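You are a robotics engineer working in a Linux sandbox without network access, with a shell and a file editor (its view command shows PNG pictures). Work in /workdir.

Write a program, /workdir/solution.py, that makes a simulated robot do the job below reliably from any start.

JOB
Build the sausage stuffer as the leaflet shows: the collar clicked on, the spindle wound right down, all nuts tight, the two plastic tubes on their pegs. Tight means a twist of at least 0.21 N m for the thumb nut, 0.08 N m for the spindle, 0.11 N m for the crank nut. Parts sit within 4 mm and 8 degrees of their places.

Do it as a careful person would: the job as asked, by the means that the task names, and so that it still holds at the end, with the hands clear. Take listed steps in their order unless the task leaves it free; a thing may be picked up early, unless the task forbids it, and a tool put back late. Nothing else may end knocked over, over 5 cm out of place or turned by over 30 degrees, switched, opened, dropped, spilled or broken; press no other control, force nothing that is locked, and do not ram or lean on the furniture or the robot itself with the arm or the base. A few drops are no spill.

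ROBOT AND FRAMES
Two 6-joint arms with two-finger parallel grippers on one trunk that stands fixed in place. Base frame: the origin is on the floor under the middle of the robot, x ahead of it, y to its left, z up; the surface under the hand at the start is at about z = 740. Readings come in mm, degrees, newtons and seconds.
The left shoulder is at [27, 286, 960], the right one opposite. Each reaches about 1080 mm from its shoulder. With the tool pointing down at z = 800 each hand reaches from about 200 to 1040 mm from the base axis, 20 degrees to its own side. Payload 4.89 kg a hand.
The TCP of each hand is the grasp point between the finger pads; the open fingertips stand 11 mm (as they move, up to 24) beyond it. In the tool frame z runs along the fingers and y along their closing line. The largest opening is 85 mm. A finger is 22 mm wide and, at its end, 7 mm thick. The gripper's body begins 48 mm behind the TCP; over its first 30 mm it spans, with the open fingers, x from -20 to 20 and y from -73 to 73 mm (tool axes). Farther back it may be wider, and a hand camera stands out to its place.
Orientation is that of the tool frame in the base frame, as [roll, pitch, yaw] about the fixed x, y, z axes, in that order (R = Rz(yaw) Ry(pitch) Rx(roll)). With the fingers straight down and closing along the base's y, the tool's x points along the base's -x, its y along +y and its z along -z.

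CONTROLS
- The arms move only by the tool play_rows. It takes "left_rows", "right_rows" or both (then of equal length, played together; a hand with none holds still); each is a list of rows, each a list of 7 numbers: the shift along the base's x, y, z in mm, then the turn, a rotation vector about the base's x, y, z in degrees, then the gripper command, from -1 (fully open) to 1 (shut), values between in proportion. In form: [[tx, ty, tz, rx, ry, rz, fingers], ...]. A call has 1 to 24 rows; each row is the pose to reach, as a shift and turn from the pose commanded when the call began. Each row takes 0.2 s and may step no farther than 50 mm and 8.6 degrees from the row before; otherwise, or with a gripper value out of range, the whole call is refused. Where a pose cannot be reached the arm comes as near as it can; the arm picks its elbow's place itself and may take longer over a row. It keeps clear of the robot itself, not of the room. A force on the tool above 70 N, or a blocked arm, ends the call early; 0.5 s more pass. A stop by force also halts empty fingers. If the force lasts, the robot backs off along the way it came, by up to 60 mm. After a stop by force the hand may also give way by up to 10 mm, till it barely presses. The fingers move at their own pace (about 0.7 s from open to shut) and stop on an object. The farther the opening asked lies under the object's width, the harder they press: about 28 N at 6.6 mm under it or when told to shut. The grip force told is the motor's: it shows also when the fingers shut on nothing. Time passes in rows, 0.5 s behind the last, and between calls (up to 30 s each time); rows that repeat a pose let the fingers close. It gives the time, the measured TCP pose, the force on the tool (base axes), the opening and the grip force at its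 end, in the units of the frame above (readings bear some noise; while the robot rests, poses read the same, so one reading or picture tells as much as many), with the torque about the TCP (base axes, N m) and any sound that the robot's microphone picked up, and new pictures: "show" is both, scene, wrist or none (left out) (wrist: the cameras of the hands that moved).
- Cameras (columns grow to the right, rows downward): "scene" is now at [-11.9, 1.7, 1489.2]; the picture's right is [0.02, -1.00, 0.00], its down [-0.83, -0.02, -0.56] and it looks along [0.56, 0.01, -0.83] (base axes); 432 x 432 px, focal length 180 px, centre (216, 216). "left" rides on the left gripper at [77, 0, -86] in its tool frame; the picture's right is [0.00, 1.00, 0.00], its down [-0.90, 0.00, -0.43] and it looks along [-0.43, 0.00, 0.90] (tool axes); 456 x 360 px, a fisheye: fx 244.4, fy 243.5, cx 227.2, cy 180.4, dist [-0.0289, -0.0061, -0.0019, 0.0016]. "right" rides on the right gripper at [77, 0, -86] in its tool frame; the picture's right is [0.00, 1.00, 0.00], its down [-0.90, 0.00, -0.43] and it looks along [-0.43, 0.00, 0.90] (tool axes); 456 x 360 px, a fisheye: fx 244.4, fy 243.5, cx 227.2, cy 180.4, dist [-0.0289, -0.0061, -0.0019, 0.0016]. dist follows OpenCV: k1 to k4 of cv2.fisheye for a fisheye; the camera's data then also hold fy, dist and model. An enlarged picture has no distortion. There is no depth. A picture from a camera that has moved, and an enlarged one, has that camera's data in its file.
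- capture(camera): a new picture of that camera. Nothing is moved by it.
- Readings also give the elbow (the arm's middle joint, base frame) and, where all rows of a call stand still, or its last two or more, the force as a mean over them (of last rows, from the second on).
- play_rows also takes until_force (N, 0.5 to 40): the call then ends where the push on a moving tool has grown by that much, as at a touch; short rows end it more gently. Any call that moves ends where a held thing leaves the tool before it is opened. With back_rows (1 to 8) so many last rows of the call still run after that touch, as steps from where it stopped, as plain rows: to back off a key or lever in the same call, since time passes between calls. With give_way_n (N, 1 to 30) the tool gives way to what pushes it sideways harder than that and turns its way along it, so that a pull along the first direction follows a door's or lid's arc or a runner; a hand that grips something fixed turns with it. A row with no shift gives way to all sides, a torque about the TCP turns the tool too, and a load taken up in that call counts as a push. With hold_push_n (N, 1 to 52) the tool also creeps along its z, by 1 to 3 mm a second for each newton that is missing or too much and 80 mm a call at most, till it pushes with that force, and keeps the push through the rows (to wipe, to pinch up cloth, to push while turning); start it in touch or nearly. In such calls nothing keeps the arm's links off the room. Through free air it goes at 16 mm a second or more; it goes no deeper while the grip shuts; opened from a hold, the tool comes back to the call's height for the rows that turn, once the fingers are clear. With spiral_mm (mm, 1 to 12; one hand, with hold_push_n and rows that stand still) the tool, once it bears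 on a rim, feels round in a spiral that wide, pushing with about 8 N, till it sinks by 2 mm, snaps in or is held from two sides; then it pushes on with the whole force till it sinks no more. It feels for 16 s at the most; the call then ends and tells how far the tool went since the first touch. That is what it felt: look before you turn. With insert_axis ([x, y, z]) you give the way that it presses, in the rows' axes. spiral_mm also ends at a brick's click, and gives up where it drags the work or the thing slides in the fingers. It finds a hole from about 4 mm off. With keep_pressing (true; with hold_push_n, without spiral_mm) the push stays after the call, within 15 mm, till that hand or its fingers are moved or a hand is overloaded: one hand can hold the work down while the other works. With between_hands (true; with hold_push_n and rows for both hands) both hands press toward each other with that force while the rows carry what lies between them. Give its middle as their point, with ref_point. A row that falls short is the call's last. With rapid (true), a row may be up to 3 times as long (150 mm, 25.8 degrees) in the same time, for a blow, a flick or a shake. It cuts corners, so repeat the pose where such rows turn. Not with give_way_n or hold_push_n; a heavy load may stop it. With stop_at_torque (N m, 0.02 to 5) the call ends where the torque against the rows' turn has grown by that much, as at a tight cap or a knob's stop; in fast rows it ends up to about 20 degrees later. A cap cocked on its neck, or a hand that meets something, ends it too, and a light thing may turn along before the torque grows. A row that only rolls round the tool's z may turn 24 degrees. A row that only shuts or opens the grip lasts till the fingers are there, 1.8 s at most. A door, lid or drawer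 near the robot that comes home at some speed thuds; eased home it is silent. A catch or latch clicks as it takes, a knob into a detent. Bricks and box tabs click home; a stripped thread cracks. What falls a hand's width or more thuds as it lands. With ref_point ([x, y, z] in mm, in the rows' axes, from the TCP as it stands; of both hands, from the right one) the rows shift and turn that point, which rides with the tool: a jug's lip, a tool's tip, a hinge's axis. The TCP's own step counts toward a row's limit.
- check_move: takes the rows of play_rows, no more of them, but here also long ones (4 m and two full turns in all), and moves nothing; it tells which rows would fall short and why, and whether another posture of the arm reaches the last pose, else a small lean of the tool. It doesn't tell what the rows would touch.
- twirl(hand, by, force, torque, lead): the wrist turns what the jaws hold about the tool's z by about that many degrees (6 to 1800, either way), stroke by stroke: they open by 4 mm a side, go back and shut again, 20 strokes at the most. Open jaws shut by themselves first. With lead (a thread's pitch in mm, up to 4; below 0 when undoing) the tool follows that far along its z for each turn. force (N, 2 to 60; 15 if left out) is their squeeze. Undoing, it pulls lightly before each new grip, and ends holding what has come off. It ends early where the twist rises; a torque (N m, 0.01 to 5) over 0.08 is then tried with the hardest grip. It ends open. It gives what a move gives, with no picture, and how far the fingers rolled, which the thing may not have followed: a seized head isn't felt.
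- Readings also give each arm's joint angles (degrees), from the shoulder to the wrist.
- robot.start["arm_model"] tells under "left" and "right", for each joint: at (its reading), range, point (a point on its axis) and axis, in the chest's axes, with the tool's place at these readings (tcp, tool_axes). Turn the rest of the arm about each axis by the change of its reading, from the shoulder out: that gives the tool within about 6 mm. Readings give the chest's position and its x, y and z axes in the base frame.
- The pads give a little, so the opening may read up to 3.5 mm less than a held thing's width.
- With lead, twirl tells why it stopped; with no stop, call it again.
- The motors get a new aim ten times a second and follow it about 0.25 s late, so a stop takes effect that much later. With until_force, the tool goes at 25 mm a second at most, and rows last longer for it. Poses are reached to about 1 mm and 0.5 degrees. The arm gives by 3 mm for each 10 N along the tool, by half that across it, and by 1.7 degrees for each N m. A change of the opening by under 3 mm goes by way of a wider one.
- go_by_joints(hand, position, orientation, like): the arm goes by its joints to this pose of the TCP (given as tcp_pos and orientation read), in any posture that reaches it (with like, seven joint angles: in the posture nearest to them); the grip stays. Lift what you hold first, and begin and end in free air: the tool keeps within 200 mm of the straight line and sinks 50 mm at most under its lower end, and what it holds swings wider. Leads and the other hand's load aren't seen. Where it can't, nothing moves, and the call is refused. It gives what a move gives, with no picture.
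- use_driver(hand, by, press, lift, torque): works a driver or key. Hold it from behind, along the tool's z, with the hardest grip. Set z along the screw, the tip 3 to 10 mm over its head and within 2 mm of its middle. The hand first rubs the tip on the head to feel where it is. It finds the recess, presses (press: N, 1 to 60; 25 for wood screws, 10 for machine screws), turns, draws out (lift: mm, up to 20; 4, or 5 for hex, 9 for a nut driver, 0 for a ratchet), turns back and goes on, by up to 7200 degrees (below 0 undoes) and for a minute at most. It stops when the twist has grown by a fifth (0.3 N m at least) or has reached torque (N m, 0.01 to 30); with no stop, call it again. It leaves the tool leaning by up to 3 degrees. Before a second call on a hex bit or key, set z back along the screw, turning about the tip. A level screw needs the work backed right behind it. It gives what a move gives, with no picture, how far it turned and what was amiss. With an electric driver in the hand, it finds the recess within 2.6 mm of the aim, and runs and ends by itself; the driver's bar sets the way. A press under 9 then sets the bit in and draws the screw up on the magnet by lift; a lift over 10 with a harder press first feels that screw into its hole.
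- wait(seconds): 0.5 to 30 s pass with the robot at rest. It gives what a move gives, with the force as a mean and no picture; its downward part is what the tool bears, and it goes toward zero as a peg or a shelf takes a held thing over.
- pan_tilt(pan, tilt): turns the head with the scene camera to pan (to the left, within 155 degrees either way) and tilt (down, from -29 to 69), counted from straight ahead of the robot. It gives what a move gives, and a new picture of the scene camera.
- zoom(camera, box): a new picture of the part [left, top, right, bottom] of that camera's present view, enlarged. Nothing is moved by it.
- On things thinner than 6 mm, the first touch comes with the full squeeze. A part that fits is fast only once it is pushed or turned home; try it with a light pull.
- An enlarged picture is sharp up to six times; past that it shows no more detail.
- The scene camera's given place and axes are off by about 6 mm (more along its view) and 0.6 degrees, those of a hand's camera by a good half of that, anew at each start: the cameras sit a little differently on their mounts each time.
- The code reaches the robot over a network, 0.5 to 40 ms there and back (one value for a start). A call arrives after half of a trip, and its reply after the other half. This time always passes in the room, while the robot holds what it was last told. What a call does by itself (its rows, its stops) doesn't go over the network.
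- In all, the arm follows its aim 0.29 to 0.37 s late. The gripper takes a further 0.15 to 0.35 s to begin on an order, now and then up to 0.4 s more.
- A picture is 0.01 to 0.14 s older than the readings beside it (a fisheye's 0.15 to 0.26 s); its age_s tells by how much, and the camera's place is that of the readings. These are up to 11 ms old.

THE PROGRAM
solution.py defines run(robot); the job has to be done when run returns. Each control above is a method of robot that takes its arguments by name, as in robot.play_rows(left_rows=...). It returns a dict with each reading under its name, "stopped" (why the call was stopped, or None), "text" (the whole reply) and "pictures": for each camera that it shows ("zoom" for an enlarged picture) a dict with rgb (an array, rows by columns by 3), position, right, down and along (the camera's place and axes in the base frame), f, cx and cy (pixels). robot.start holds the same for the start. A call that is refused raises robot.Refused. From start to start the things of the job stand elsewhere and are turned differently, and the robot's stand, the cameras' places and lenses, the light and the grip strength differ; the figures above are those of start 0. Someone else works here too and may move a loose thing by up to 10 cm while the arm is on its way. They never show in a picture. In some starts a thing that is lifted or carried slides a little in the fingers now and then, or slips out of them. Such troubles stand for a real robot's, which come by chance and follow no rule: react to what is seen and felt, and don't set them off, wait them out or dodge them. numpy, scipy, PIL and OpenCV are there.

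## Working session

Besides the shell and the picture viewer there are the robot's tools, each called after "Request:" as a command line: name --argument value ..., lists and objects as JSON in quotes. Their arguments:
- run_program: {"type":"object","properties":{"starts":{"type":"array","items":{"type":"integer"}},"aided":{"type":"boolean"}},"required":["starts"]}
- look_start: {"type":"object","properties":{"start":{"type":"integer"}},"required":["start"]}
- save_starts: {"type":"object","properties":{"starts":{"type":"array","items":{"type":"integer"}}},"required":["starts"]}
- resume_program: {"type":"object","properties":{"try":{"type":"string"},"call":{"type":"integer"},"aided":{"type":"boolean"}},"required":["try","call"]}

Start 0 reads:
t: 0.0
left_tcp_pos: [535.3, 166.1, 1023.0]
left_orientation: [180.0, 0.0, -179.9]
left_wrist_force: [0.4, 0.2, 0.0]
left_torque: [0.03, 0.01, 0.02]
left_opening: 85.2
left_grip_force: 0.0
left_joint angles: [13.7, 6.5, 0.0, 100.9, 107.4, 90.0, 13.8]
left_elbow: [105.3, 402.0, 1382.8]
right_tcp_pos: [632.9, -358.1, 1084.0]
right_orientation: [-179.8, 0.1, -179.9]
right_wrist_force: [0.4, -1.5, 0.8]
right_torque: [-0.03, 0.02, 0.02]
right_opening: 85.1
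right_grip_force: 0.1
right_joint angles: [-7.2, 9.7, 0.0, 88.1, 97.9, 90.2, -7.3]
right_elbow: [132.3, -424.6, 1380.8]
chest position: [-0.1, 0.2, 960.1]
chest axes: [[1.0, 0.0004, 0.0], [-0.0004, 1.0, 0.0], [0.0, 0.0, 1.0]]
head pan, tilt: [1.3, 56.2]
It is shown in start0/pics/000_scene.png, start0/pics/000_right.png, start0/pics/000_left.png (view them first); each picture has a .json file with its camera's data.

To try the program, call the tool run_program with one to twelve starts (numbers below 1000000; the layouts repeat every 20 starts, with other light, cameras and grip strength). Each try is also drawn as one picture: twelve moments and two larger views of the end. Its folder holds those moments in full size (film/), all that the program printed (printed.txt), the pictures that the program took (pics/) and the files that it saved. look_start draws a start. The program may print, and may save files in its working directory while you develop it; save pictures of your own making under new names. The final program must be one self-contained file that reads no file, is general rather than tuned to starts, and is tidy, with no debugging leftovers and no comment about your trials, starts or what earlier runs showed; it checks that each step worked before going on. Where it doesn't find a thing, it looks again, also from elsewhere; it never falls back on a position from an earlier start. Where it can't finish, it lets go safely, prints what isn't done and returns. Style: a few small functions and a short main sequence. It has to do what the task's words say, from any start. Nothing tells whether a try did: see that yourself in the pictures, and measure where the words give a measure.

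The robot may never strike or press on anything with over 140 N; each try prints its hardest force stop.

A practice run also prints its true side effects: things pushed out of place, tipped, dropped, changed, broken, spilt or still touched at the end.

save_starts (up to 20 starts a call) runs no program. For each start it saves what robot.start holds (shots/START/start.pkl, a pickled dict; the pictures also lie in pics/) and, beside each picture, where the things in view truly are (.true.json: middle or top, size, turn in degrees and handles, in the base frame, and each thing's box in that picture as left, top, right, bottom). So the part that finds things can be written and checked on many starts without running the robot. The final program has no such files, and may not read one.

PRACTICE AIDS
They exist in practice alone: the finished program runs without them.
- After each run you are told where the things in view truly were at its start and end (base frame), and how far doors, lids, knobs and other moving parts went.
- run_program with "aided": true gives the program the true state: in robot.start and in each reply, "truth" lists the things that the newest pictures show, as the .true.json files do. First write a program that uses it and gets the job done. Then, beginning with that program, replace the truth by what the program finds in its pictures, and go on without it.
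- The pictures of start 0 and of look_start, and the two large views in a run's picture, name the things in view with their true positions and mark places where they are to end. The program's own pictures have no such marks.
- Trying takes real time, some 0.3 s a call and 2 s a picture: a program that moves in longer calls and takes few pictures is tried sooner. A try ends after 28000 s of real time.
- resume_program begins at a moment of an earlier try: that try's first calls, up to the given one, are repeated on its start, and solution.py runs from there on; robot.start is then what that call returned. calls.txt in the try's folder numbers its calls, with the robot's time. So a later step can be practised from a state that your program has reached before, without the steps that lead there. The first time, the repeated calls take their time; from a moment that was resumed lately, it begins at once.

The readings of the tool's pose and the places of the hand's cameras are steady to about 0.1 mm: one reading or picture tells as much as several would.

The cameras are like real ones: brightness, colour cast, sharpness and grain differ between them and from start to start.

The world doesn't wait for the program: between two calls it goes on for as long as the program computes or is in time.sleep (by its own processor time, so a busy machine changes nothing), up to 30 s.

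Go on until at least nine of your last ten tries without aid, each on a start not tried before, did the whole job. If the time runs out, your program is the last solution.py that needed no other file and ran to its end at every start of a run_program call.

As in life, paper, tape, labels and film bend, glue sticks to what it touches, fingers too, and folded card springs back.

```bash
cd /workdir; ls -laR . | head -60; cat start0/pics/*.json; nproc; free -g; python3 -V
```

```text
.:
total 16
drwxr-xr-x  4 agent agent 4096 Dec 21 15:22 .
drwxr-xr-x 22 root  root  4096 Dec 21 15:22 ..
drwxr-xr-x  2 agent agent 4096 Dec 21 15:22 pics
drwxr-xr-x  3 agent agent 4096 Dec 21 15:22 start0

./pics:
total 8
drwxr-xr-x 2 agent agent 4096 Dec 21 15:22 .
drwxr-xr-x 4 agent agent 4096 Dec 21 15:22 ..

./start0:
total 12
drwxr-xr-x 3 agent agent 4096 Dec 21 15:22 .
drwxr-xr-x 4 agent agent 4096 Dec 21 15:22 ..
drwxr-xr-x 2 agent agent 4096 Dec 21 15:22 pics

./start0/pics:
total 744
drwxr-xr-x 2 agent agent   4096 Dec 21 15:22 .
drwxr-xr-x 3 agent agent   4096 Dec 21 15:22 ..
-rw-r--r-- 1 agent agent    271 Jan  1  1970 000_left.json
-rw-r--r-- 1 agent agent 239419 Jan  1  1970 000_left.png
-rw-r--r-- 1 agent agent    274 Jan  1  1970 000_right.json
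-rw-r--r-- 1 agent agent 231792 Jan  1  1970 000_right.png
-rw-r--r-- 1 agent agent    191 Jan  1  1970 000_scene.json
-rw-r--r-- 1 agent agent 264154 Jan  1  1970 000_scene.png
{"position": [458.9, 164.4, 1108.2], "right": [-0.0013, 1.0, 0.0019], "down": [0.9025, 0.0004, 0.4305], "along": [0.4305, 0.0023, -0.9025], "f": 244.4, "cx": 227.2, "cy": 180.4, "fy": 243.5, "dist": [-0.0289, -0.0061, -0.0019, 0.0016], "model": "fisheye", "age_s": 0.233}{"position": [556.5, -359.4, 1169.5], "right": [-0.0017, 1.0, -0.0012], "down": [0.9021, 0.0021, 0.4315], "along": [0.4315, -0.0004, -0.9021], "f": 244.4, "cx": 227.2, "cy": 180.4, "fy": 243.5, "dist": [-0.0289, -0.0061, -0.0019, 0.0016], "model": "fisheye", "age_s": 0.197}{"position": [-11.9, 1.7, 1489.2], "right": [0.0234, -0.9997, 0.0], "down": [-0.831, -0.0194, -0.556], "along": [0.5558, 0.013, -0.8312], "f": 180.5, "cx": 216.0, "cy": 216.0, "age_s": 0.017}2
               total        used        free      shared  buff/cache   available
Mem:               3           0           3           0           0           3
Swap:              0           0           0
Python 3.13.15
```

View /workdir/start0/pics/000_scene.png

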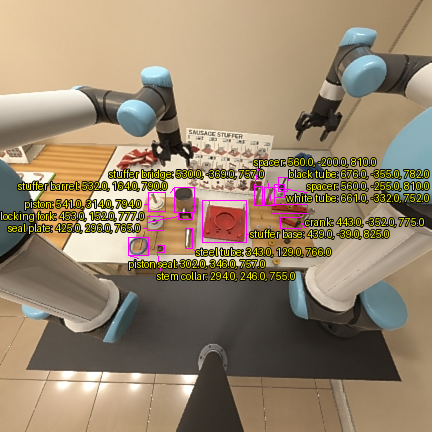

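View /workdir/start0/pics/000_right.png

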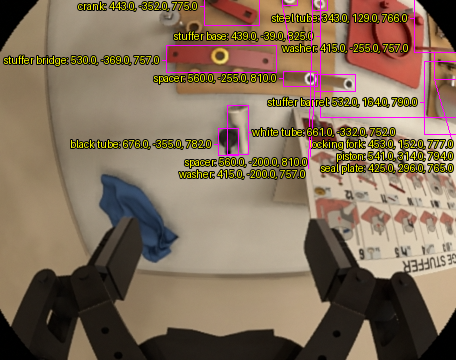

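View /workdir/start0/pics/000_left.png

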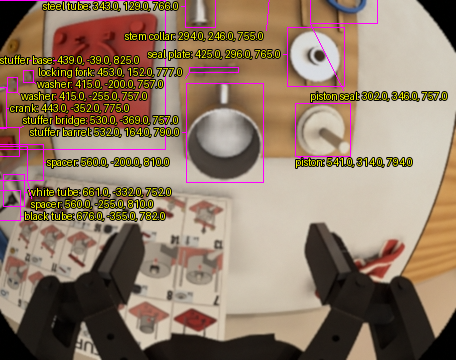

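Request:
save_starts --starts '[0,1,2,3,4,5,6,7,8,9,10,11,12,13,14,15,16,17,18,19]'

```text
shots/0: start.pkl, pics/000_scene.true.json, pics/000_right.true.json, pics/000_left.true.json
shots/1: start.pkl, pics/000_scene.true.json, pics/000_right.true.json, pics/000_left.true.json
shots/2: start.pkl, pics/000_scene.true.json, pics/000_right.true.json, pics/000_left.true.json
shots/3: start.pkl, pics/000_scene.true.json, pics/000_right.true.json, pics/000_left.true.json
shots/4: start.pkl, pics/000_scene.true.json, pics/000_right.true.json, pics/000_left.true.json
shots/5: start.pkl, pics/000_scene.true.json, pics/000_right.true.json, pics/000_left.true.json
shots/6: start.pkl, pics/000_scene.true.json, pics/000_right.true.json, pics/000_left.true.json
shots/7: start.pkl, pics/000_scene.true.json, pics/000_right.true.json, pics/000_left.true.json
shots/8: start.pkl, pics/000_scene.true.json, pics/000_right.true.json, pics/000_left.true.json
shots/9: start.pkl, pics/000_scene.true.json, pics/000_right.true.json, pics/000_left.true.json
shots/10: start.pkl, pics/000_scene.true.json, pics/000_right.true.json, pics/000_left.true.json
shots/11: start.pkl, pics/000_scene.true.json, pics/000_right.true.json, pics/000_left.true.json
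shots/12: start.pkl, pics/000_scene.true.json, pics/000_right.true.json, pics/000_left.true.json
shots/13: start.pkl, pics/000_scene.true.json, pics/000_right.true.json, pics/000_left.true.json
shots/14: start.pkl, pics/000_scene.true.json, pics/000_right.true.json, pics/000_left.true.json
shots/15: start.pkl, pics/000_scene.true.json, pics/000_right.true.json, pics/000_left.true.json
shots/16: start.pkl, pics/000_scene.true.json, pics/000_right.true.json, pics/000_left.true.json
shots/17: start.pkl, pics/000_scene.true.json, pics/000_right.true.json, pics/000_left.true.json
shots/18: start.pkl, pics/000_scene.true.json, pics/000_right.true.json, pics/000_left.true.json
shots/19: start.pkl, pics/000_scene.true.json, pics/000_right.true.json, pics/000_left.true.json
```

Request:
look_start --start 1

```text
t: 0.0
left_tcp_pos: [555.6, 74.5, 1036.3]
left_orientation: [-180.0, 0.0, -180.0]
left_wrist_force: [0.9, -0.5, -0.3]
left_torque: [-0.02, 0.0, -0.03]
left_opening: 85.1
left_grip_force: 0.0
left_joint angles: [22.1, 14.8, 0.0, 88.9, 103.7, 90.0, 22.1]
left_elbow: [157.8, 371.6, 1369.7]
right_tcp_pos: [535.1, -469.8, 1045.7]
right_orientation: [180.0, 0.0, -180.0]
right_wrist_force: [-0.3, 0.7, 0.3]
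right_torque: [-0.02, 0.03, 0.02]
right_opening: 85.4
right_grip_force: 0.1
right_joint angles: [-22.3, -2.9, 0.0, 107.2, 104.3, 90.0, -22.3]
right_elbow: [42.4, -407.3, 1384.3]
chest position: [-0.1, -0.0, 960.0]
chest axes: [[1.0, 0.0004, 0.0], [-0.0004, 1.0, 0.0], [0.0, 0.0, 1.0]]
head pan, tilt: [-5.2, 46.0]
pictures: runs/002_start1/pics/000_scene.png, runs/002_start1/pics/000_right.png, runs/002_start1/pics/000_left.png
```

```bash
cd /workdir; for c in scene left right; do echo; echo $c; cat shots/0/pics/000_$c.true.json; done; python3 -c "
import pickle
s=pickle.load(open('shots/0/start.pkl','rb'))
for k,v in s.items():
    if k!='pictures': print(k,repr(v))
for k,v in s['pictures'].items(): print(k,{a:b for a,b in v.items() if a!='rgb'})
"; pip list 2>/dev/null; which gcc cc g++ clang
```

```text
scene
{"time_s": 0.0, "things": [{"name": "stuffer base", "centre": [439.0, -39.0, 825.0], "size": [196.0, 184.0, 171.0], "yaw": -96.0, "tilt": 0, "foot_top_z": [740.0, 911.0], "box": [202, 200, 246, 242]}, {"name": "stuffer barrel", "centre": [532.0, 164.0, 790.0], "size": [90.0, 117.0, 85.0], "yaw": -88.0, "tilt": 0, "foot_top_z": [748.0, 833.0], "box": [174, 187, 194, 212]}, {"name": "steel tube", "centre": [343.0, 129.0, 766.0], "size": [36.0, 34.0, 85.0], "yaw": -88.0, "tilt": 89, "foot_top_z": [748.0, 784.0], "box": [185, 228, 192, 248]}, {"name": "locking fork", "centre": [453.0, 152.0, 777.0], "size": [59.0, 4.0, 58.0], "yaw": -88.0, "tilt": 0, "foot_top_z": [748.0, 806.0], "box": [178, 212, 192, 219]}, {"name": "piston", "centre": [541.0, 314.0, 794.0], "size": [82.0, 82.0, 92.0], "yaw": -88.0, "tilt": 0, "foot_top_z": [748.0, 840.0], "box": [148, 192, 165, 211]}, {"name": "piston seal", "centre": [302.0, 346.0, 757.0], "size": [82.0, 82.0, 9.0], "yaw": -139.0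, "tilt": 7, "foot_top_z": [745.0, 768.0], "box": [128, 237, 148, 255]}, {"name": "seal plate", "centre": [425.0, 296.0, 765.0], "size": [78.0, 78.0, 18.0], "yaw": -78.0, "tilt": 0, "foot_top_z": [756.0, 774.0], "box": [147, 216, 163, 230]}, {"name": "stuffer bridge", "centre": [530.0, -369.0, 757.0], "size": [176.0, 30.0, 19.0], "yaw": -95.0, "tilt": 0, "foot_top_z": [748.0, 767.0], "box": [271, 204, 307, 213]}, {"name": "spacer", "centre": [560.0, -200.0, 810.0], "size": [16.0, 16.0, 125.0], "yaw": -90.0, "tilt": 0, "foot_top_z": [748.0, 873.0], "box": [254, 186, 262, 205]}, {"name": "washer", "centre": [415.0, -200.0, 757.0], "size": [22.0, 22.0, 3.0], "yaw": -90.0, "tilt": 0, "foot_top_z": [756.0, 759.0]}, {"name": "white tube", "centre": [661.0, -332.0, 752.0], "size": [36.0, 34.0, 85.0], "yaw": -100.0, "tilt": 97, "foot_top_z": [725.0, 780.0], "box": [274, 184, 284, 197]}, {"name": "spacer", "centre": [560.0, -255.0, 810.0], "size": [16.0, 16.0, 125.0], "yaw": -90.0, "tilt": 0, "foot_top_z": [748.0, 873.0], "box": [264, 187, 274, 205]}, {"name": "washer", "centre": [415.0, -255.0, 757.0], "size": [22.0, 22.0, 3.0], "yaw": -90.0, "tilt": 0, "foot_top_z": [756.0, 759.0]}, {"name": "black tube", "centre": [676.0, -355.0, 782.0], "size": [36.0, 34.0, 85.0], "yaw": 170.0, "tilt": 0, "foot_top_z": [740.0, 825.0], "box": [278, 177, 287, 191]}, {"name": "crank", "centre": [443.0, -352.0, 775.0], "size": [83.0, 26.0, 46.0], "yaw": -117.0, "tilt": 6, "foot_top_z": [748.0, 802.0], "box": [280, 217, 301, 228]}, {"name": "stem collar", "centre": [294.0, 246.0, 755.0], "size": [27.0, 26.0, 14.0], "yaw": -55.0, "tilt": 0, "foot_top_z": [748.0, 762.0], "box": [157, 245, 164, 252]}]}
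left
{"time_s": 0.0, "things": [{"name": "stuffer base", "centre": [439.0, -39.0, 825.0], "size": [196.0, 184.0, 171.0], "yaw": -96.0, "tilt": 0, "foot_top_z": [740.0, 911.0], "box": [-17, 0, 165, 149]}, {"name": "stuffer barrel", "centre": [532.0, 164.0, 790.0], "size": [90.0, 117.0, 85.0], "yaw": -88.0, "tilt": 0, "foot_top_z": [748.0, 833.0], "box": [186, 83, 263, 182]}, {"name": "steel tube", "centre": [343.0, 129.0, 766.0], "size": [36.0, 34.0, 85.0], "yaw": -88.0, "tilt": 89, "foot_top_z": [748.0, 784.0], "box": [185, -30, 215, 27]}, {"name": "locking fork", "centre": [453.0, 152.0, 777.0], "size": [59.0, 4.0, 58.0], "yaw": -88.0, "tilt": 0, "foot_top_z": [748.0, 806.0], "box": [189, 67, 238, 72]}, {"name": "piston", "centre": [541.0, 314.0, 794.0], "size": [82.0, 82.0, 92.0], "yaw": -88.0, "tilt": 0, "foot_top_z": [748.0, 840.0], "box": [295, 103, 350, 156]}, {"name": "piston seal", "centre": [302.0, 346.0, 757.0], "size": [82.0, 82.0, 9.0], "yaw": -139.0, "tilt": 7, "foot_top_z": [745.0, 768.0], "box": [310, -37, 377, 23]}, {"name": "seal plate", "centre": [425.0, 296.0, 765.0], "size": [78.0, 78.0, 18.0], "yaw": -78.0, "tilt": 0, "foot_top_z": [756.0, 774.0], "box": [287, 27, 344, 86]}, {"name": "stuffer bridge", "centre": [530.0, -369.0, 757.0], "size": [176.0, 30.0, 19.0], "yaw": -95.0, "tilt": 0, "foot_top_z": [748.0, 767.0], "box": [-25, 127, 19, 156]}, {"name": "spacer", "centre": [560.0, -200.0, 810.0], "size": [16.0, 16.0, 125.0], "yaw": -90.0, "tilt": 0, "foot_top_z": [748.0, 873.0], "box": [-3, 144, 43, 180]}, {"name": "washer", "centre": [415.0, -200.0, 757.0], "size": [22.0, 22.0, 3.0], "yaw": -90.0, "tilt": 0, "foot_top_z": [756.0, 759.0], "box": [23, 70, 33, 82]}, {"name": "white tube", "centre": [661.0, -332.0, 752.0], "size": [36.0, 34.0, 85.0], "yaw":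 -100.0, "tilt": 97, "foot_top_z": [725.0, 780.0], "box": [3, 174, 24, 206]}, {"name": "spacer", "centre": [560.0, -255.0, 810.0], "size": [16.0, 16.0, 125.0], "yaw": -90.0, "tilt": 0, "foot_top_z": [748.0, 873.0], "box": [-17, 146, 27, 180]}, {"name": "washer", "centre": [415.0, -255.0, 757.0], "size": [22.0, 22.0, 3.0], "yaw": -90.0, "tilt": 0, "foot_top_z": [756.0, 759.0], "box": [7, 77, 17, 92]}, {"name": "black tube", "centre": [676.0, -355.0, 782.0], "size": [36.0, 34.0, 85.0], "yaw": 170.0, "tilt": 0, "foot_top_z": [740.0, 825.0], "box": [-6, 190, 20, 220]}, {"name": "crank", "centre": [443.0, -352.0, 775.0], "size": [83.0, 26.0, 46.0], "yaw": -117.0, "tilt": 6, "foot_top_z": [748.0, 802.0], "box": [-31, 87, 6, 128]}, {"name": "stem collar", "centre": [294.0, 246.0, 755.0], "size": [27.0, 26.0, 14.0], "yaw": -55.0, "tilt": 0, "foot_top_z": [748.0, 762.0], "box": [270, -35, 294, -15]}]}
right
{"time_s": 0.0, "things": [{"name": "stuffer base", "centre": [439.0, -39.0, 825.0], "size": [196.0, 184.0, 171.0], "yaw": -96.0, "tilt": 0, "foot_top_z": [740.0, 911.0], "box": [320, -29, 486, 117]}, {"name": "stuffer barrel", "centre": [532.0, 164.0, 790.0], "size": [90.0, 117.0, 85.0], "yaw": -88.0, "tilt": 0, "foot_top_z": [748.0, 833.0], "box": [424, 61, 481, 134]}, {"name": "steel tube", "centre": [343.0, 129.0, 766.0], "size": [36.0, 34.0, 85.0], "yaw": -88.0, "tilt": 89, "foot_top_z": [748.0, 784.0], "box": [414, -13, 464, 52]}, {"name": "locking fork", "centre": [453.0, 152.0, 777.0], "size": [59.0, 4.0, 58.0], "yaw": -88.0, "tilt": 0, "foot_top_z": [748.0, 806.0], "box": [434, 52, 469, 79]}, {"name": "piston", "centre": [541.0, 314.0, 794.0], "size": [82.0, 82.0, 92.0], "yaw": -88.0, "tilt": 0, "foot_top_z": [748.0, 840.0], "box": [467, 94, 488, 131]}, {"name": "piston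 seal", "centre": [302.0, 346.0, 757.0], "size": [82.0, 82.0, 9.0], "yaw": -139.0, "tilt": 7, "foot_top_z": [745.0, 768.0]}, {"name": "seal plate", "centre": [425.0, 296.0, 765.0], "size": [78.0, 78.0, 18.0], "yaw": -78.0, "tilt": 0, "foot_top_z": [756.0, 774.0], "box": [459, 49, 480, 89]}, {"name": "stuffer bridge", "centre": [530.0, -369.0, 757.0], "size": [176.0, 30.0, 19.0], "yaw": -95.0, "tilt": 0, "foot_top_z": [748.0, 767.0], "box": [166, 45, 276, 72]}, {"name": "spacer", "centre": [560.0, -200.0, 810.0], "size": [16.0, 16.0, 125.0], "yaw": -90.0, "tilt": 0, "foot_top_z": [748.0, 873.0], "box": [314, 74, 355, 91]}, {"name": "washer", "centre": [415.0, -200.0, 757.0], "size": [22.0, 22.0, 3.0], "yaw": -90.0, "tilt": 0, "foot_top_z": [756.0, 759.0], "box": [312, -4, 327, 10]}, {"name": "white tube", "centre": [661.0, -332.0, 752.0], "size": [36.0, 34.0, 85.0], "yaw": -100.0, "tilt": 97, "foot_top_z": [725.0, 780.0], "box": [227, 105, 248, 154]}, {"name": "spacer", "centre": [560.0, -255.0, 810.0], "size": [16.0, 16.0, 125.0], "yaw": -90.0, "tilt": 0, "foot_top_z": [748.0, 873.0], "box": [283, 71, 317, 86]}, {"name": "washer", "centre": [415.0, -255.0, 757.0], "size": [22.0, 22.0, 3.0], "yaw": -90.0, "tilt": 0, "foot_top_z": [756.0, 759.0], "box": [282, -8, 297, 5]}, {"name": "black tube", "centre": [676.0, -355.0, 782.0], "size": [36.0, 34.0, 85.0], "yaw": 170.0, "tilt": 0, "foot_top_z": [740.0, 825.0], "box": [218, 128, 238, 155]}, {"name": "crank", "centre": [443.0, -352.0, 775.0], "size": [83.0, 26.0, 46.0], "yaw": -117.0, "tilt": 6, "foot_top_z": [748.0, 802.0], "box": [204, -10, 259, 25]}, {"name": "stem collar", "centre": [294.0, 246.0, 755.0], "size": [27.0, 26.0, 14.0], "yaw": -55.0, "tilt": 0, "foot_top_z": [748.0, 762.0]}]}stopped None
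text 't: 0.0\nleft_tcp_pos: [535.3, 166.1, 1023.0]\nleft_orientation: [180.0, 0.0, -179.9]\nleft_wrist_force: [0.4, 0.2, 0.0]\nleft_torque: [0.03, 0.01, 0.02]\nleft_opening: 85.2\nleft_grip_force: 0.0\nleft_joint angles: [13.7, 6.5, 0.0, 100.9, 107.4, 90.0, 13.8]\nleft_elbow: [105.3, 402.0, 1382.8]\nright_tcp_pos: [632.9, -358.1, 1084.0]\nright_orientation: [-179.8, 0.1, -179.9]\nright_wrist_force: [0.4, -1.5, 0.8]\nright_torque: [-0.03, 0.02, 0.02]\nright_opening: 85.1\nright_grip_force: 0.1\nright_joint angles: [-7.2, 9.7, 0.0, 88.1, 97.9, 90.2, -7.3]\nright_elbow: [132.3, -424.6, 1380.8]\nchest position: [-0.1, 0.2, 960.1]\nchest axes: [[1.0, 0.0004, 0.0], [-0.0004, 1.0, 0.0], [0.0, 0.0, 1.0]]\nhead pan, tilt: [1.3, 56.2]'
t 0.0
left_tcp_pos [535.3, 166.1, 1023.0]
left_orientation [180.0, 0.0, -179.9]
left_wrist_force [0.4, 0.2, 0.0]
left_torque [0.03, 0.01, 0.02]
left_opening 85.2
left_grip_force 0.0
left_joint angles [13.7, 6.5, 0.0, 100.9, 107.4, 90.0, 13.8]
left_elbow [105.3, 402.0, 1382.8]
right_tcp_pos [632.9, -358.1, 1084.0]
right_orientation [-179.8, 0.1, -179.9]
right_wrist_force [0.4, -1.5, 0.8]
right_torque [-0.03, 0.02, 0.02]
right_opening 85.1
right_grip_force 0.1
right_joint angles [-7.2, 9.7, 0.0, 88.1, 97.9, 90.2, -7.3]
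right_elbow [132.3, -424.6, 1380.8]
chest position [-0.1, 0.2, 960.1]
chest axes [[1.0, 0.0004, 0.0], [-0.0004, 1.0, 0.0], [0.0, 0.0, 1.0]]
head pan, tilt [1.3, 56.2]
arm_model {'left': {'at': [13.72, 6.49, 0.0, 100.92, 107.44, 89.98, 13.75], 'range': [[-170.0, 170.0], [-95.0, 112.0], [0.0, 0.0], [2.0, 164.0], [-66.0, 273.0], [-170.0, 170.0], [-175.0, 175.0]], 'point': [[60.0, 420.0, 0.0], [27.3, 285.9, 0.0], [27.3, 285.9, 0.0], [105.0, 401.8, 422.3], [468.4, 313.1, 305.0], [438.2, 189.7, 305.0], [535.4, 166.0, 205.0]], 'axis': [[0.0, 0.0, -1.0], [0.2372, 0.9715, 0.0], [0.0, 0.0, 0.0], [0.2372, 0.9715, 0.0], [-0.2372, -0.9715, 0.0], [0.9715, -0.2372, 0.0005], [-0.0004, 0.0004, 1.0]], 'slides': [False, False, False, False, False, False, False], 'tcp': [535.5, 165.9, 63.0], 'tool_axes': [[-1.0, -0.0006, -0.0004], [-0.0006, 1.0, -0.0004], [0.0004, -0.0004, -1.0]]}, 'right': {'at': [-7.25, 9.69, 0.0, 88.07, 97.86, 90.16, -7.3], 'range': [[-170.0, 170.0], [-95.0, 112.0], [0.0, 0.0], [2.0, 164.0], [-66.0, 273.0], [-170.0, 170.0], [-175.0, 175.0]], 'point': [[60.0, -420.0, 0.0], [77.4, -283.1, 0.0], [77.4, -283.1, 0.0], [131.9, -422.1, 418.9], [517.2, -471.1, 366.0], [533.2, -345.1, 366.0], [632.5, -358.0, 266.1]], 'axis': [[0.0, 0.0, 1.0], [0.1262, 0.992, 0.0], [0.0, 0.0, 0.0], [0.1262, 0.992, 0.0], [-0.1262, -0.992, 0.0], [-0.992, 0.1262, -0.0017], [0.0014, -0.003, -1.0]], 'slides': [False, False, False, False, False, False, False], 'tcp': [632.7, -358.5, 124.1], 'tool_axes': [[-1.0, -0.0009, -0.0014], [-0.0009, 1.0, -0.003], [0.0014, -0.003, -1.0]]}}
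scene {'position': array([ -11.9,    1.7, 1489.2]), 'right': array([ 0.0234, -0.9997,  0.    ]), 'down': array([-0.831 , -0.0194, -0.556 ]), 'along': array([ 0.5558,  0.013 , -0.8312]), 'f': 180.5, 'cx': 216.0, 'cy': 216.0, 'age_s': 0.017}
right {'position': array([ 556.5, -359.4, 1169.5]), 'right': array([-0.0017,  1.    , -0.0012]), 'down': array([0.9021, 0.0021, 0.4315]), 'along': array([ 4.315e-01, -4.000e-04, -9.021e-01]), 'f': 244.4, 'cx': 227.2, 'cy': 180.4, 'fy': 243.5, 'dist': array([-0.0289, -0.0061, -0.0019,  0.0016]), 'model': 'fisheye', 'age_s': 0.197}
left {'position': array([ 458.9,  164.4, 1108.2]), 'right': array([-0.0013,  1.    ,  0.0019]), 'down': array([9.025e-01, 4.000e-04, 4.305e-01]), 'along': array([ 0.4305,  0.0023, -0.9025]), 'f': 244.4, 'cx': 227.2, 'cy': 180.4, 'fy': 243.5, 'dist': array([-0.0289, -0.0061, -0.0019,  0.0016]), 'model': 'fisheye', 'age_s': 0.233}which: no gcc in (/usr/local/sbin:/usr/local/bin:/usr/sbin:/usr/bin:/sbin:/bin)
which: no cc in (/usr/local/sbin:/usr/local/bin:/usr/sbin:/usr/bin:/sbin:/bin)
which: no g++ in (/usr/local/sbin:/usr/local/bin:/usr/sbin:/usr/bin:/sbin:/bin)
which: no clang in (/usr/local/sbin:/usr/local/bin:/usr/sbin:/usr/bin:/sbin:/bin)
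```

View /workdir/runs/002_start1/pics/000_scene.png

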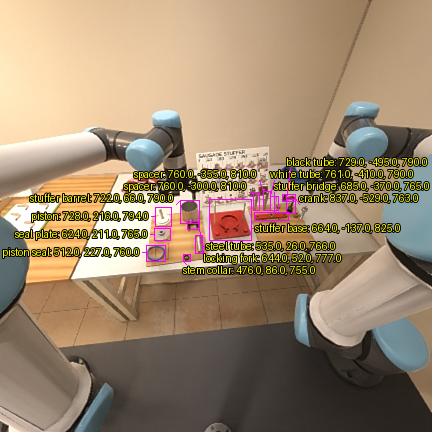

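```bash
cd /workdir; cat > solution.py <<'EOF'
import numpy as np
def run(robot):
    print(robot.start.get('truth'))
    r=robot.zoom(camera='scene', box=[180,122,280,200])
    print(r['text']); print({k:v for k,v in r['pictures']['zoom'].items() if k!='rgb'}, r['pictures']['zoom']['rgb'].shape)
    r=robot.zoom(camera='scene', box=[120,170,220,270])
    r=robot.zoom(camera='scene', box=[190,180,260,250])
    r=robot.zoom(camera='scene', box=[240,170,330,260])
    r=robot.zoom(camera='left', box=[0,180,230,360])
    print(r['text']); print({k:v for k,v in r['pictures']['zoom'].items() if k!='rgb'}, r['pictures']['zoom']['rgb'].shape)
    print([a for a in dir(robot) if not a.startswith('_')])
EOF
python3 - <<'EOF'
import json,glob
for s in range(20):
    d={}
    for c in ('scene','left','right'):
        for t in json.load(open(f'/workdir/shots/{s}/pics/000_{c}.true.json'))['things']:
            d[(t['name'],tuple(t['centre']))]=t
    print('==',s)
    for k,t in sorted(d.items()):
        print('  ',t['name'],t['centre'],t['size'],t['yaw'],t['tilt'],t['foot_top_z'],{a:b for a,b in t.items() if a not in('name','centre','size','yaw','tilt','foot_top_z','box')} or '')
    if s>=5: break
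EOF
```

```text
== 0
   black tube [676.0, -355.0, 782.0] [36.0, 34.0, 85.0] 170.0 0 [740.0, 825.0] 
   crank [443.0, -352.0, 775.0] [83.0, 26.0, 46.0] -117.0 6 [748.0, 802.0] 
   locking fork [453.0, 152.0, 777.0] [59.0, 4.0, 58.0] -88.0 0 [748.0, 806.0] 
   piston [541.0, 314.0, 794.0] [82.0, 82.0, 92.0] -88.0 0 [748.0, 840.0] 
   piston seal [302.0, 346.0, 757.0] [82.0, 82.0, 9.0] -139.0 7 [745.0, 768.0] 
   seal plate [425.0, 296.0, 765.0] [78.0, 78.0, 18.0] -78.0 0 [756.0, 774.0] 
   spacer [560.0, -255.0, 810.0] [16.0, 16.0, 125.0] -90.0 0 [748.0, 873.0] 
   spacer [560.0, -200.0, 810.0] [16.0, 16.0, 125.0] -90.0 0 [748.0, 873.0] 
   steel tube [343.0, 129.0, 766.0] [36.0, 34.0, 85.0] -88.0 89 [748.0, 784.0] 
   stem collar [294.0, 246.0, 755.0] [27.0, 26.0, 14.0] -55.0 0 [748.0, 762.0] 
   stuffer barrel [532.0, 164.0, 790.0] [90.0, 117.0, 85.0] -88.0 0 [748.0, 833.0] 
   stuffer base [439.0, -39.0, 825.0] [196.0, 184.0, 171.0] -96.0 0 [740.0, 911.0] 
   stuffer bridge [530.0, -369.0, 757.0] [176.0, 30.0, 19.0] -95.0 0 [748.0, 767.0] 
   washer [415.0, -255.0, 757.0] [22.0, 22.0, 3.0] -90.0 0 [756.0, 759.0] 
   washer [415.0, -200.0, 757.0] [22.0, 22.0, 3.0] -90.0 0 [756.0, 759.0] 
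   white tube [661.0, -332.0, 752.0] [36.0, 34.0, 85.0] -100.0 97 [725.0, 780.0] 
== 1
   black tube [729.0, -495.0, 790.0] [36.0, 34.0, 85.0] -13.0 0 [748.0, 833.0] 
   crank [837.0, -529.0, 763.0] [83.0, 26.0, 46.0] 100.0 0 [740.0, 786.0] 
   locking fork [644.0, 52.0, 777.0] [59.0, 4.0, 58.0] -87.0 0 [748.0, 806.0] 
   piston [728.0, 216.0, 794.0] [82.0, 82.0, 92.0] -87.0 0 [748.0, 840.0] 
   piston seal [512.0, 227.0, 760.0] [82.0, 82.0, 9.0] 85.0 11 [747.0, 773.0] 
   seal plate [624.0, 211.0, 765.0] [78.0, 78.0, 18.0] -87.0 0 [756.0, 774.0] 
   spacer [760.0, -355.0, 810.0] [16.0, 16.0, 125.0] -90.0 0 [748.0, 873.0] 
   spacer [760.0, -300.0, 810.0] [16.0, 16.0, 125.0] -90.0 0 [748.0, 873.0] 
   steel tube [535.0, 26.0, 766.0] [36.0, 34.0, 85.0] -87.0 89 [748.0, 784.0] 
   stem collar [476.0, 86.0, 755.0] [27.0, 26.0, 14.0] -15.0 0 [748.0, 762.0] 
   stuffer barrel [722.0, 66.0, 790.0] [90.0, 117.0, 85.0] -87.0 0 [748.0, 833.0] 
   stuffer base [664.0, -137.0, 825.0] [196.0, 184.0, 171.0] -87.0 0 [740.0, 911.0] 
   stuffer bridge [685.0, -370.0, 765.0] [176.0, 30.0, 19.0] -90.0 0 [756.0, 775.0] 
   washer [615.0, -355.0, 757.0] [22.0, 22.0, 3.0] -90.0 0 [756.0, 759.0] 
   washer [615.0, -300.0, 757.0] [22.0, 22.0, 3.0] -90.0 0 [756.0, 759.0] 
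   white tube [761.0, -410.0, 790.0] [36.0, 34.0, 85.0] 40.0 0 [748.0, 833.0] 
== 2
   black tube [644.0, -420.0, 790.0] [36.0, 34.0, 85.0] -46.0 0 [748.0, 833.0] 
   crank [547.0, -468.0, 765.0] [83.0, 26.0, 46.0] -9.0 19 [738.0, 792.0] 
   locking fork [505.0, 160.0, 777.0] [59.0, 4.0, 58.0] -90.0 0 [748.0, 806.0] 
   piston [597.0, 320.0, 794.0] [82.0, 82.0, 92.0] -90.0 0 [748.0, 840.0] 
   piston seal [323.0, 316.0, 755.0] [82.0, 82.0, 9.0] 103.0 15 [738.0, 772.0] 
   seal plate [493.0, 320.0, 765.0] [78.0, 78.0, 18.0] -90.0 0 [756.0, 774.0] 
   spacer [610.0, -255.0, 810.0] [16.0, 16.0, 125.0] -90.0 0 [748.0, 873.0] 
   spacer [610.0, -200.0, 810.0] [16.0, 16.0, 125.0] -90.0 0 [748.0, 873.0] 
   steel tube [394.0, 140.0, 766.0] [36.0, 34.0, 85.0] -90.0 89 [748.0, 784.0] 
   stem collar [483.0, 247.0, 755.0] [27.0, 26.0, 14.0] -49.0 0 [748.0, 762.0] 
   stuffer barrel [584.0, 170.0, 790.0] [90.0, 117.0, 85.0] -90.0 0 [748.0, 833.0] 
   stuffer base [501.0, -27.0, 825.0] [196.0, 184.0, 171.0] -89.0 0 [740.0, 911.0] 
   stuffer bridge [535.0, -270.0, 765.0] [176.0, 30.0, 19.0] -90.0 0 [756.0, 775.0] 
   washer [465.0, -255.0, 757.0] [22.0, 22.0, 3.0] -90.0 0 [756.0, 759.0] 
   washer [465.0, -200.0, 757.0] [22.0, 22.0, 3.0] -90.0 0 [756.0, 759.0] 
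   white tube [582.0, -392.0, 790.0] [36.0, 34.0, 85.0] 9.0 0 [748.0, 833.0] 
== 3
   black tube [702.0, -672.0, 782.0] [36.0, 34.0, 85.0] 54.0 0 [740.0, 825.0] 
   crank [538.0, -356.0, 771.0] [83.0, 26.0, 46.0] -84.0 0 [748.0, 794.0] 
   locking fork [636.0, 15.0, 777.0] [59.0, 4.0, 58.0] -95.0 0 [748.0, 806.0] 
   piston [741.0, 167.0, 794.0] [82.0, 82.0, 92.0] -95.0 0 [748.0, 840.0] 
   piston seal [511.0, -161.0, 744.0] [82.0, 82.0, 9.0] -107.0 0 [740.0, 749.0] 
   seal plate [637.0, 175.0, 765.0] [78.0, 78.0, 18.0] -95.0 0 [756.0, 774.0] 
   spacer [760.0, -405.0, 810.0] [16.0, 16.0, 125.0] -90.0 0 [748.0, 873.0] 
   spacer [760.0, -350.0, 810.0] [16.0, 16.0, 125.0] -90.0 0 [748.0, 873.0] 
   steel tube [524.0, 4.0, 766.0] [36.0, 34.0, 85.0] -95.0 89 [748.0, 784.0] 
   stem collar [583.0, 61.0, 755.0] [27.0, 26.0, 14.0] 88.0 0 [748.0, 762.0] 
   stuffer barrel [716.0, 19.0, 790.0] [90.0, 117.0, 85.0] -95.0 0 [748.0, 833.0] 
   stuffer base [680.0, -180.0, 825.0] [196.0, 184.0, 171.0] -90.0 0 [740.0, 911.0] 
   stuffer bridge [685.0, -420.0, 765.0] [176.0, 30.0, 19.0] -90.0 0 [756.0, 775.0] 
   washer [615.0, -405.0, 757.0] [22.0, 22.0, 3.0] -90.0 0 [756.0, 759.0] 
   washer [615.0, -350.0, 757.0] [22.0, 22.0, 3.0] -90.0 0 [756.0, 759.0] 
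   white tube [792.0, -490.0, 790.0] [36.0, 34.0, 85.0] -94.0 0 [748.0, 833.0] 
== 4
   black tube [643.0, -498.0, 790.0] [36.0, 34.0, 85.0] 39.0 0 [748.0, 833.0] 
   crank [381.0, -117.0, 763.0] [83.0, 26.0, 46.0] 15.0 0 [740.0, 786.0] 
   locking fork [505.0, 57.0, 777.0] [59.0, 4.0, 58.0] -90.0 0 [748.0, 806.0] 
   piston [597.0, 217.0, 794.0] [82.0, 82.0, 92.0] -90.0 0 [748.0, 840.0] 
   piston seal [357.0, 146.0, 757.0] [82.0, 82.0, 9.0] -171.0 6 [747.0, 766.0] 
   seal plate [493.0, 217.0, 765.0] [78.0, 78.0, 18.0] -90.0 0 [756.0, 774.0] 
   spacer [610.0, -355.0, 810.0] [16.0, 16.0, 125.0] -90.0 0 [748.0, 873.0] 
   spacer [610.0, -300.0, 810.0] [16.0, 16.0, 125.0] -90.0 0 [748.0, 873.0] 
   steel tube [395.0, 37.0, 766.0] [36.0, 34.0, 85.0] -90.0 89 [748.0, 784.0] 
   stem collar [296.0, 35.0, 747.0] [27.0, 26.0, 14.0] 83.0 0 [740.0, 754.0] 
   stuffer barrel [584.0, 67.0, 790.0] [90.0, 117.0, 85.0] -90.0 0 [748.0, 833.0] 
   stuffer base [530.0, -130.0, 825.0] [196.0, 184.0, 171.0] -90.0 0 [740.0, 911.0] 
   stuffer bridge [431.0, -351.0, 757.0] [176.0, 30.0, 19.0] -91.0 0 [748.0, 767.0] 
   washer [465.0, -355.0, 757.0] [22.0, 22.0, 3.0] -90.0 0 [756.0, 759.0] 
   washer [465.0, -300.0, 757.0] [22.0, 22.0, 3.0] -90.0 0 [756.0, 759.0] 
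   white tube [610.0, -440.0, 790.0] [36.0, 34.0, 85.0] -90.0 0 [748.0, 833.0] 
== 5
   black tube [602.0, -507.0, 782.0] [36.0, 34.0, 85.0] -1.0 0 [740.0, 825.0] 
   crank [763.0, -435.0, 763.0] [83.0, 26.0, 46.0] 88.0 0 [740.0, 786.0] 
   locking fork [608.0, 160.0, 777.0] [59.0, 4.0, 58.0] -89.0 0 [748.0, 806.0] 
   piston [698.0, 321.0, 794.0] [82.0, 82.0, 92.0] -89.0 0 [748.0, 840.0] 
   piston seal [441.0, 308.0, 758.0] [82.0, 82.0, 9.0] 60.0 11 [742.0, 773.0] 
   seal plate [566.0, 357.0, 764.0] [78.0, 78.0, 18.0] -169.0 13 [744.0, 783.0] 
   spacer [710.0, -255.0, 810.0] [16.0, 16.0, 125.0] -90.0 0 [748.0, 873.0] 
   spacer [710.0, -200.0, 810.0] [16.0, 16.0, 125.0] -90.0 0 [748.0, 873.0] 
   steel tube [497.0, 139.0, 766.0] [36.0, 34.0, 85.0] -89.0 89 [748.0, 784.0] 
   stem collar [401.0, 209.0, 747.0] [27.0, 26.0, 14.0] -162.0 0 [740.0, 754.0] 
   stuffer barrel [686.0, 171.0, 790.0] [90.0, 117.0, 85.0] -89.0 0 [748.0, 833.0] 
   stuffer base [592.0, -26.0, 825.0] [196.0, 184.0, 171.0] -90.0 0 [740.0, 911.0] 
   stuffer bridge [591.0, -298.0, 765.0] [176.0, 30.0, 19.0] 45.0 0 [756.0, 775.0] 
   washer [565.0, -255.0, 757.0] [22.0, 22.0, 3.0] -90.0 0 [756.0, 759.0] 
   washer [565.0, -200.0, 757.0] [22.0, 22.0, 3.0] -90.0 0 [756.0, 759.0] 
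   white tube [710.0, -340.0, 790.0] [36.0, 34.0, 85.0] -90.0 0 [748.0, 833.0] 
```

Request:
run_program --starts '[0]' --aided true

```text
start 0: the program ran to its end; ended at 0 s after 5 calls; force stops 0; side effects: none; picture: runs/003_start0/film.png
truly, at the start (base frame, mm): stuffer base middle [439.0, -39.0, 825.0], turned -96.0 degrees; stuffer barrel middle [532.0, 164.0, 790.0], turned -88.0 degrees; steel tube middle [343.0, 129.0, 766.0], turned -88.0 degrees; locking fork middle [453.0, 152.0, 777.0], turned -88.0 degrees; piston middle [541.0, 314.0, 794.0], turned -88.0 degrees; piston seal middle [302.0, 346.0, 757.0], turned -139.0 degrees; seal plate middle [425.0, 296.0, 765.0], turned -78.0 degrees; stuffer bridge middle [530.0, -369.0, 757.0], turned -95.0 degrees; spacer middle [560.0, -200.0, 810.0], turned -90.0 degrees; washer middle [415.0, -200.0, 757.0], turned -90.0 degrees; white tube middle [661.0, -332.0, 752.0], turned -100.0 degrees; spacer middle [560.0, -255.0, 810.0], turned -90.0 degrees; washer middle [415.0, -255.0, 757.0], turned -90.0 degrees; black tube middle [676.0, -355.0, 782.0], turned 170.0 degrees; crank middle [443.0, -352.0, 775.0], turned -117.0 degrees; stem collar middle [294.0, 246.0, 755.0], turned -55.0 degrees
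truly, at the end (base frame, mm): stuffer base middle [439.0, -39.0, 825.0], turned -96.0 degrees; stuffer barrel middle [532.0, 164.0, 790.0], turned -88.0 degrees; steel tube middle [343.0, 129.0, 766.0], turned -88.0 degrees; locking fork middle [453.0, 152.0, 777.0], turned -88.0 degrees; piston middle [541.0, 314.0, 794.0], turned -88.0 degrees; piston seal middle [302.0, 346.0, 757.0], turned -139.0 degrees; seal plate middle [425.0, 296.0, 765.0], turned -78.0 degrees; stuffer bridge middle [530.0, -369.0, 757.0], turned -95.0 degrees; spacer middle [560.0, -200.0, 810.0], turned -90.0 degrees; washer middle [415.0, -200.0, 757.0], turned -90.0 degrees; white tube middle [661.0, -332.0, 752.0], turned -100.0 degrees; spacer middle [560.0, -255.0, 810.0], turned -90.0 degrees; washer middle [415.0, -255.0, 757.0], turned -90.0 degrees; black tube middle [676.0, -355.0, 782.0], turned 170.0 degrees; crank middle [443.0, -352.0, 775.0], turned -117.0 degrees; stem collar middle [294.0, 246.0, 755.0], turned -55.0 degrees
34.0, 85.0], 'yaw': -88.0, 'tilt': 89, 'foot_top_z': [748.0, 784.0]}, {'name': 'locking fork', 'centre': [453.0, 152.0, 777.0], 'size': [59.0, 4.0, 58.0], 'yaw': -88.0, 'tilt': 0, 'foot_top_z': [748.0, 806.0]}, {'name': 'piston', 'centre': [541.0, 314.0, 794.0], 'size': [82.0, 82.0, 92.0], 'yaw': -88.0, 'tilt': 0, 'foot_top_z': [748.0, 840.0]}, {'name': 'piston seal', 'centre': [302.0, 346.0, 757.0], 'size': [82.0, 82.0, 9.0], 'yaw': -139.0, 'tilt': 7, 'foot_top_z': [745.0, 768.0]}, {'name': 'seal plate', 'centre': [425.0, 296.0, 765.0], 'size': [78.0, 78.0, 18.0], 'yaw': -78.0, 'tilt': 0, 'foot_top_z': [756.0, 774.0]}, {'name': 'stuffer bridge', 'centre': [530.0, -369.0, 757.0], 'size': [176.0, 30.0, 19.0], 'yaw': -95.0, 'tilt': 0, 'foot_top_z': [748.0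, 767.0]}, {'name': 'spacer', 'centre': [560.0, -200.0, 810.0], 'size': [16.0, 16.0, 125.0], 'yaw': -90.0, 'tilt': 0, 'foot_top_z': [748.0, 873.0]}, {'name': 'washer', 'centre': [415.0, -200.0, 757.0], 'size': [22.0, 22.0, 3.0], 'yaw': -90.0, 'tilt': 0, 'foot_top_z': [756.0, 759.0]}, {'name': 'white tube', 'centre': [661.0, -332.0, 752.0], 'size': [36.0, 34.0, 85.0], 'yaw': -100.0, 'tilt': 97, 'foot_top_z': [725.0, 780.0]}, {'name': 'spacer', 'centre': [560.0, -255.0, 810.0], 'size': [16.0, 16.0, 125.0], 'yaw': -90.0, 'tilt': 0, 'foot_top_z': [748.0, 873.0]}, {'name': 'washer', 'centre': [415.0, -255.0, 757.0], 'size': [22.0, 22.0, 3.0], 'yaw': -90.0, 'tilt': 0, 'foot_top_z': [756.0, 759.0]}, {'name': 'black tube', 'centre': [676.0, -355.0, 782.0], 'size': [36.0, 34.0, 85.0], 'yaw': 170.0, 'tilt': 0, 'foot_top_z': [740.0, 825.0]}, {'name': 'crank', 'centre': [443.0, -352.0, 775.0], 'size': [83.0, 26.0, 46.0], 'yaw': -117.0, 'tilt': 6, 'foot_top_z': [748.0, 802.0]}, {'name': 'stem collar', 'centre': [294.0, 246.0, 755.0], 'size': [27.0, 26.0, 14.0], 'yaw': -55.0, 'tilt': 0, 'foot_top_z': [748.0, 762.0]}]
4.32 times; it has an f, cx and cy of its own
{'position': array([ -11.9,    1.7, 1489.2]), 'right': array([ 0.023 , -0.9997,  0.    ]), 'down': array([-0.831 , -0.0191, -0.556 ]), 'along': array([ 0.5558,  0.0128, -0.8312]), 'f': 779.7, 'cx': 155.5, 'cy': 453.6, 'age_s': 0.043} (432, 432, 3)
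0.86 times; it has an f, cx and cy of its own
{'position': array([ 459. ,  164.2, 1108.4]), 'right': array([-9.0e-04,  1.0e+00,  1.5e-03]), 'down': array([9.023e-01, 1.000e-04, 4.309e-01]), 'along': array([ 0.4309,  0.0018, -0.9023]), 'f': 211.2, 'cx': 452.6, 'cy': 2.9, 'age_s': 0.258} (456, 456, 3)
['Refused', 'start']
```

```bash
cd /workdir; ls -R runs/003_start0; cat runs/003_start0/calls.txt
```

```text
runs/003_start0:
calls.txt
film
film.png
pics
printed.txt
solution.py

runs/003_start0/film:
00_0s.png
01_0s.png
02_0s.png
03_0s.png
04_0s.png
05_0s.png
06_0s.png
07_0s.png
08_0s.png
09_0s.png
10_0s.png
11_0s.png

runs/003_start0/pics:
000_left.json
000_left.png
000_right.json
000_right.png
000_scene.json
000_scene.png
001_zoom.json
001_zoom.png
002_zoom.json
002_zoom.png
003_zoom.json
003_zoom.png
004_zoom.json
004_zoom.png
005_zoom.json
005_zoom.png
1 0.1 s zoom
2 0.1 s zoom
3 0.2 s zoom
4 0.2 s zoom
5 0.3 s zoom
```

View /workdir/runs/003_start0/film.png

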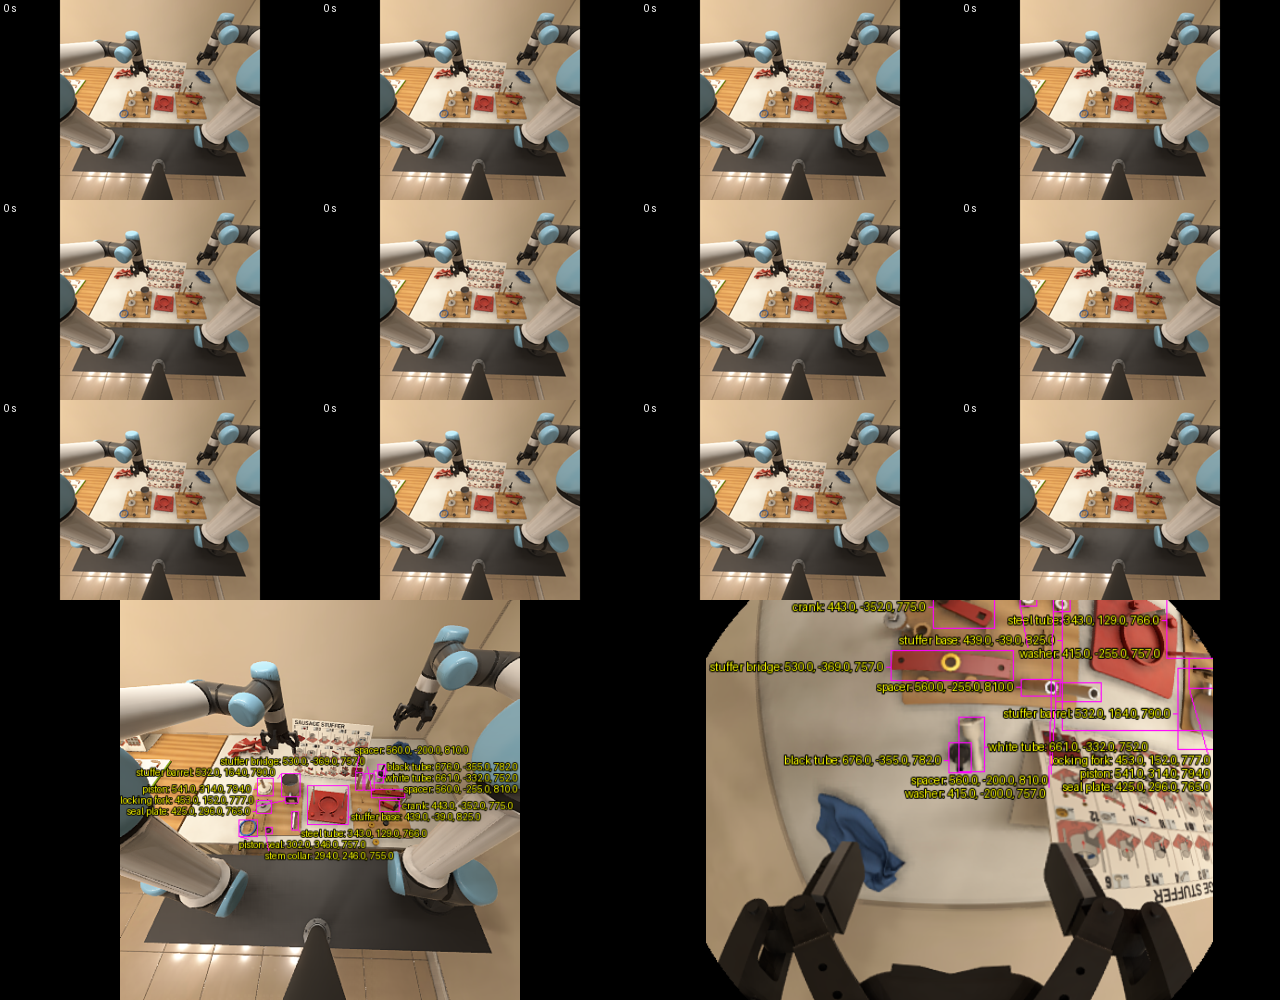

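```bash
cd /workdir; mkdir -p v; cat > mont.py <<'EOF'
import sys
from PIL import Image, ImageDraw
def mont(files,out,cols=2,scale=1.0,label=True):
    ims=[Image.open(f).convert('RGB') for f in files]
    ims=[i.resize((int(i.width*scale),int(i.height*scale)),Image.LANCZOS) for i in ims]
    w=max(i.width for i in ims);h=max(i.height for i in ims)
    rows=(len(ims)+cols-1)//cols
    M=Image.new('RGB',(w*cols,h*rows))
    for k,i in enumerate(ims):
        if label: ImageDraw.Draw(i).text((3,3),'/'.join(files[k].split('/')[-3:]).replace('pics/',''),fill=(0,255,0))
        M.paste(i,((k%cols)*w,(k//cols)*h))
    M.save(out)
if __name__=='__main__':
    mont(sys.argv[4:],sys.argv[1],int(sys.argv[2]),float(sys.argv[3]))
EOF
python3 mont.py v/a.png 2 1.5 runs/003_start0/pics/00[1-4]_zoom.png
```

```text
(no output)
```

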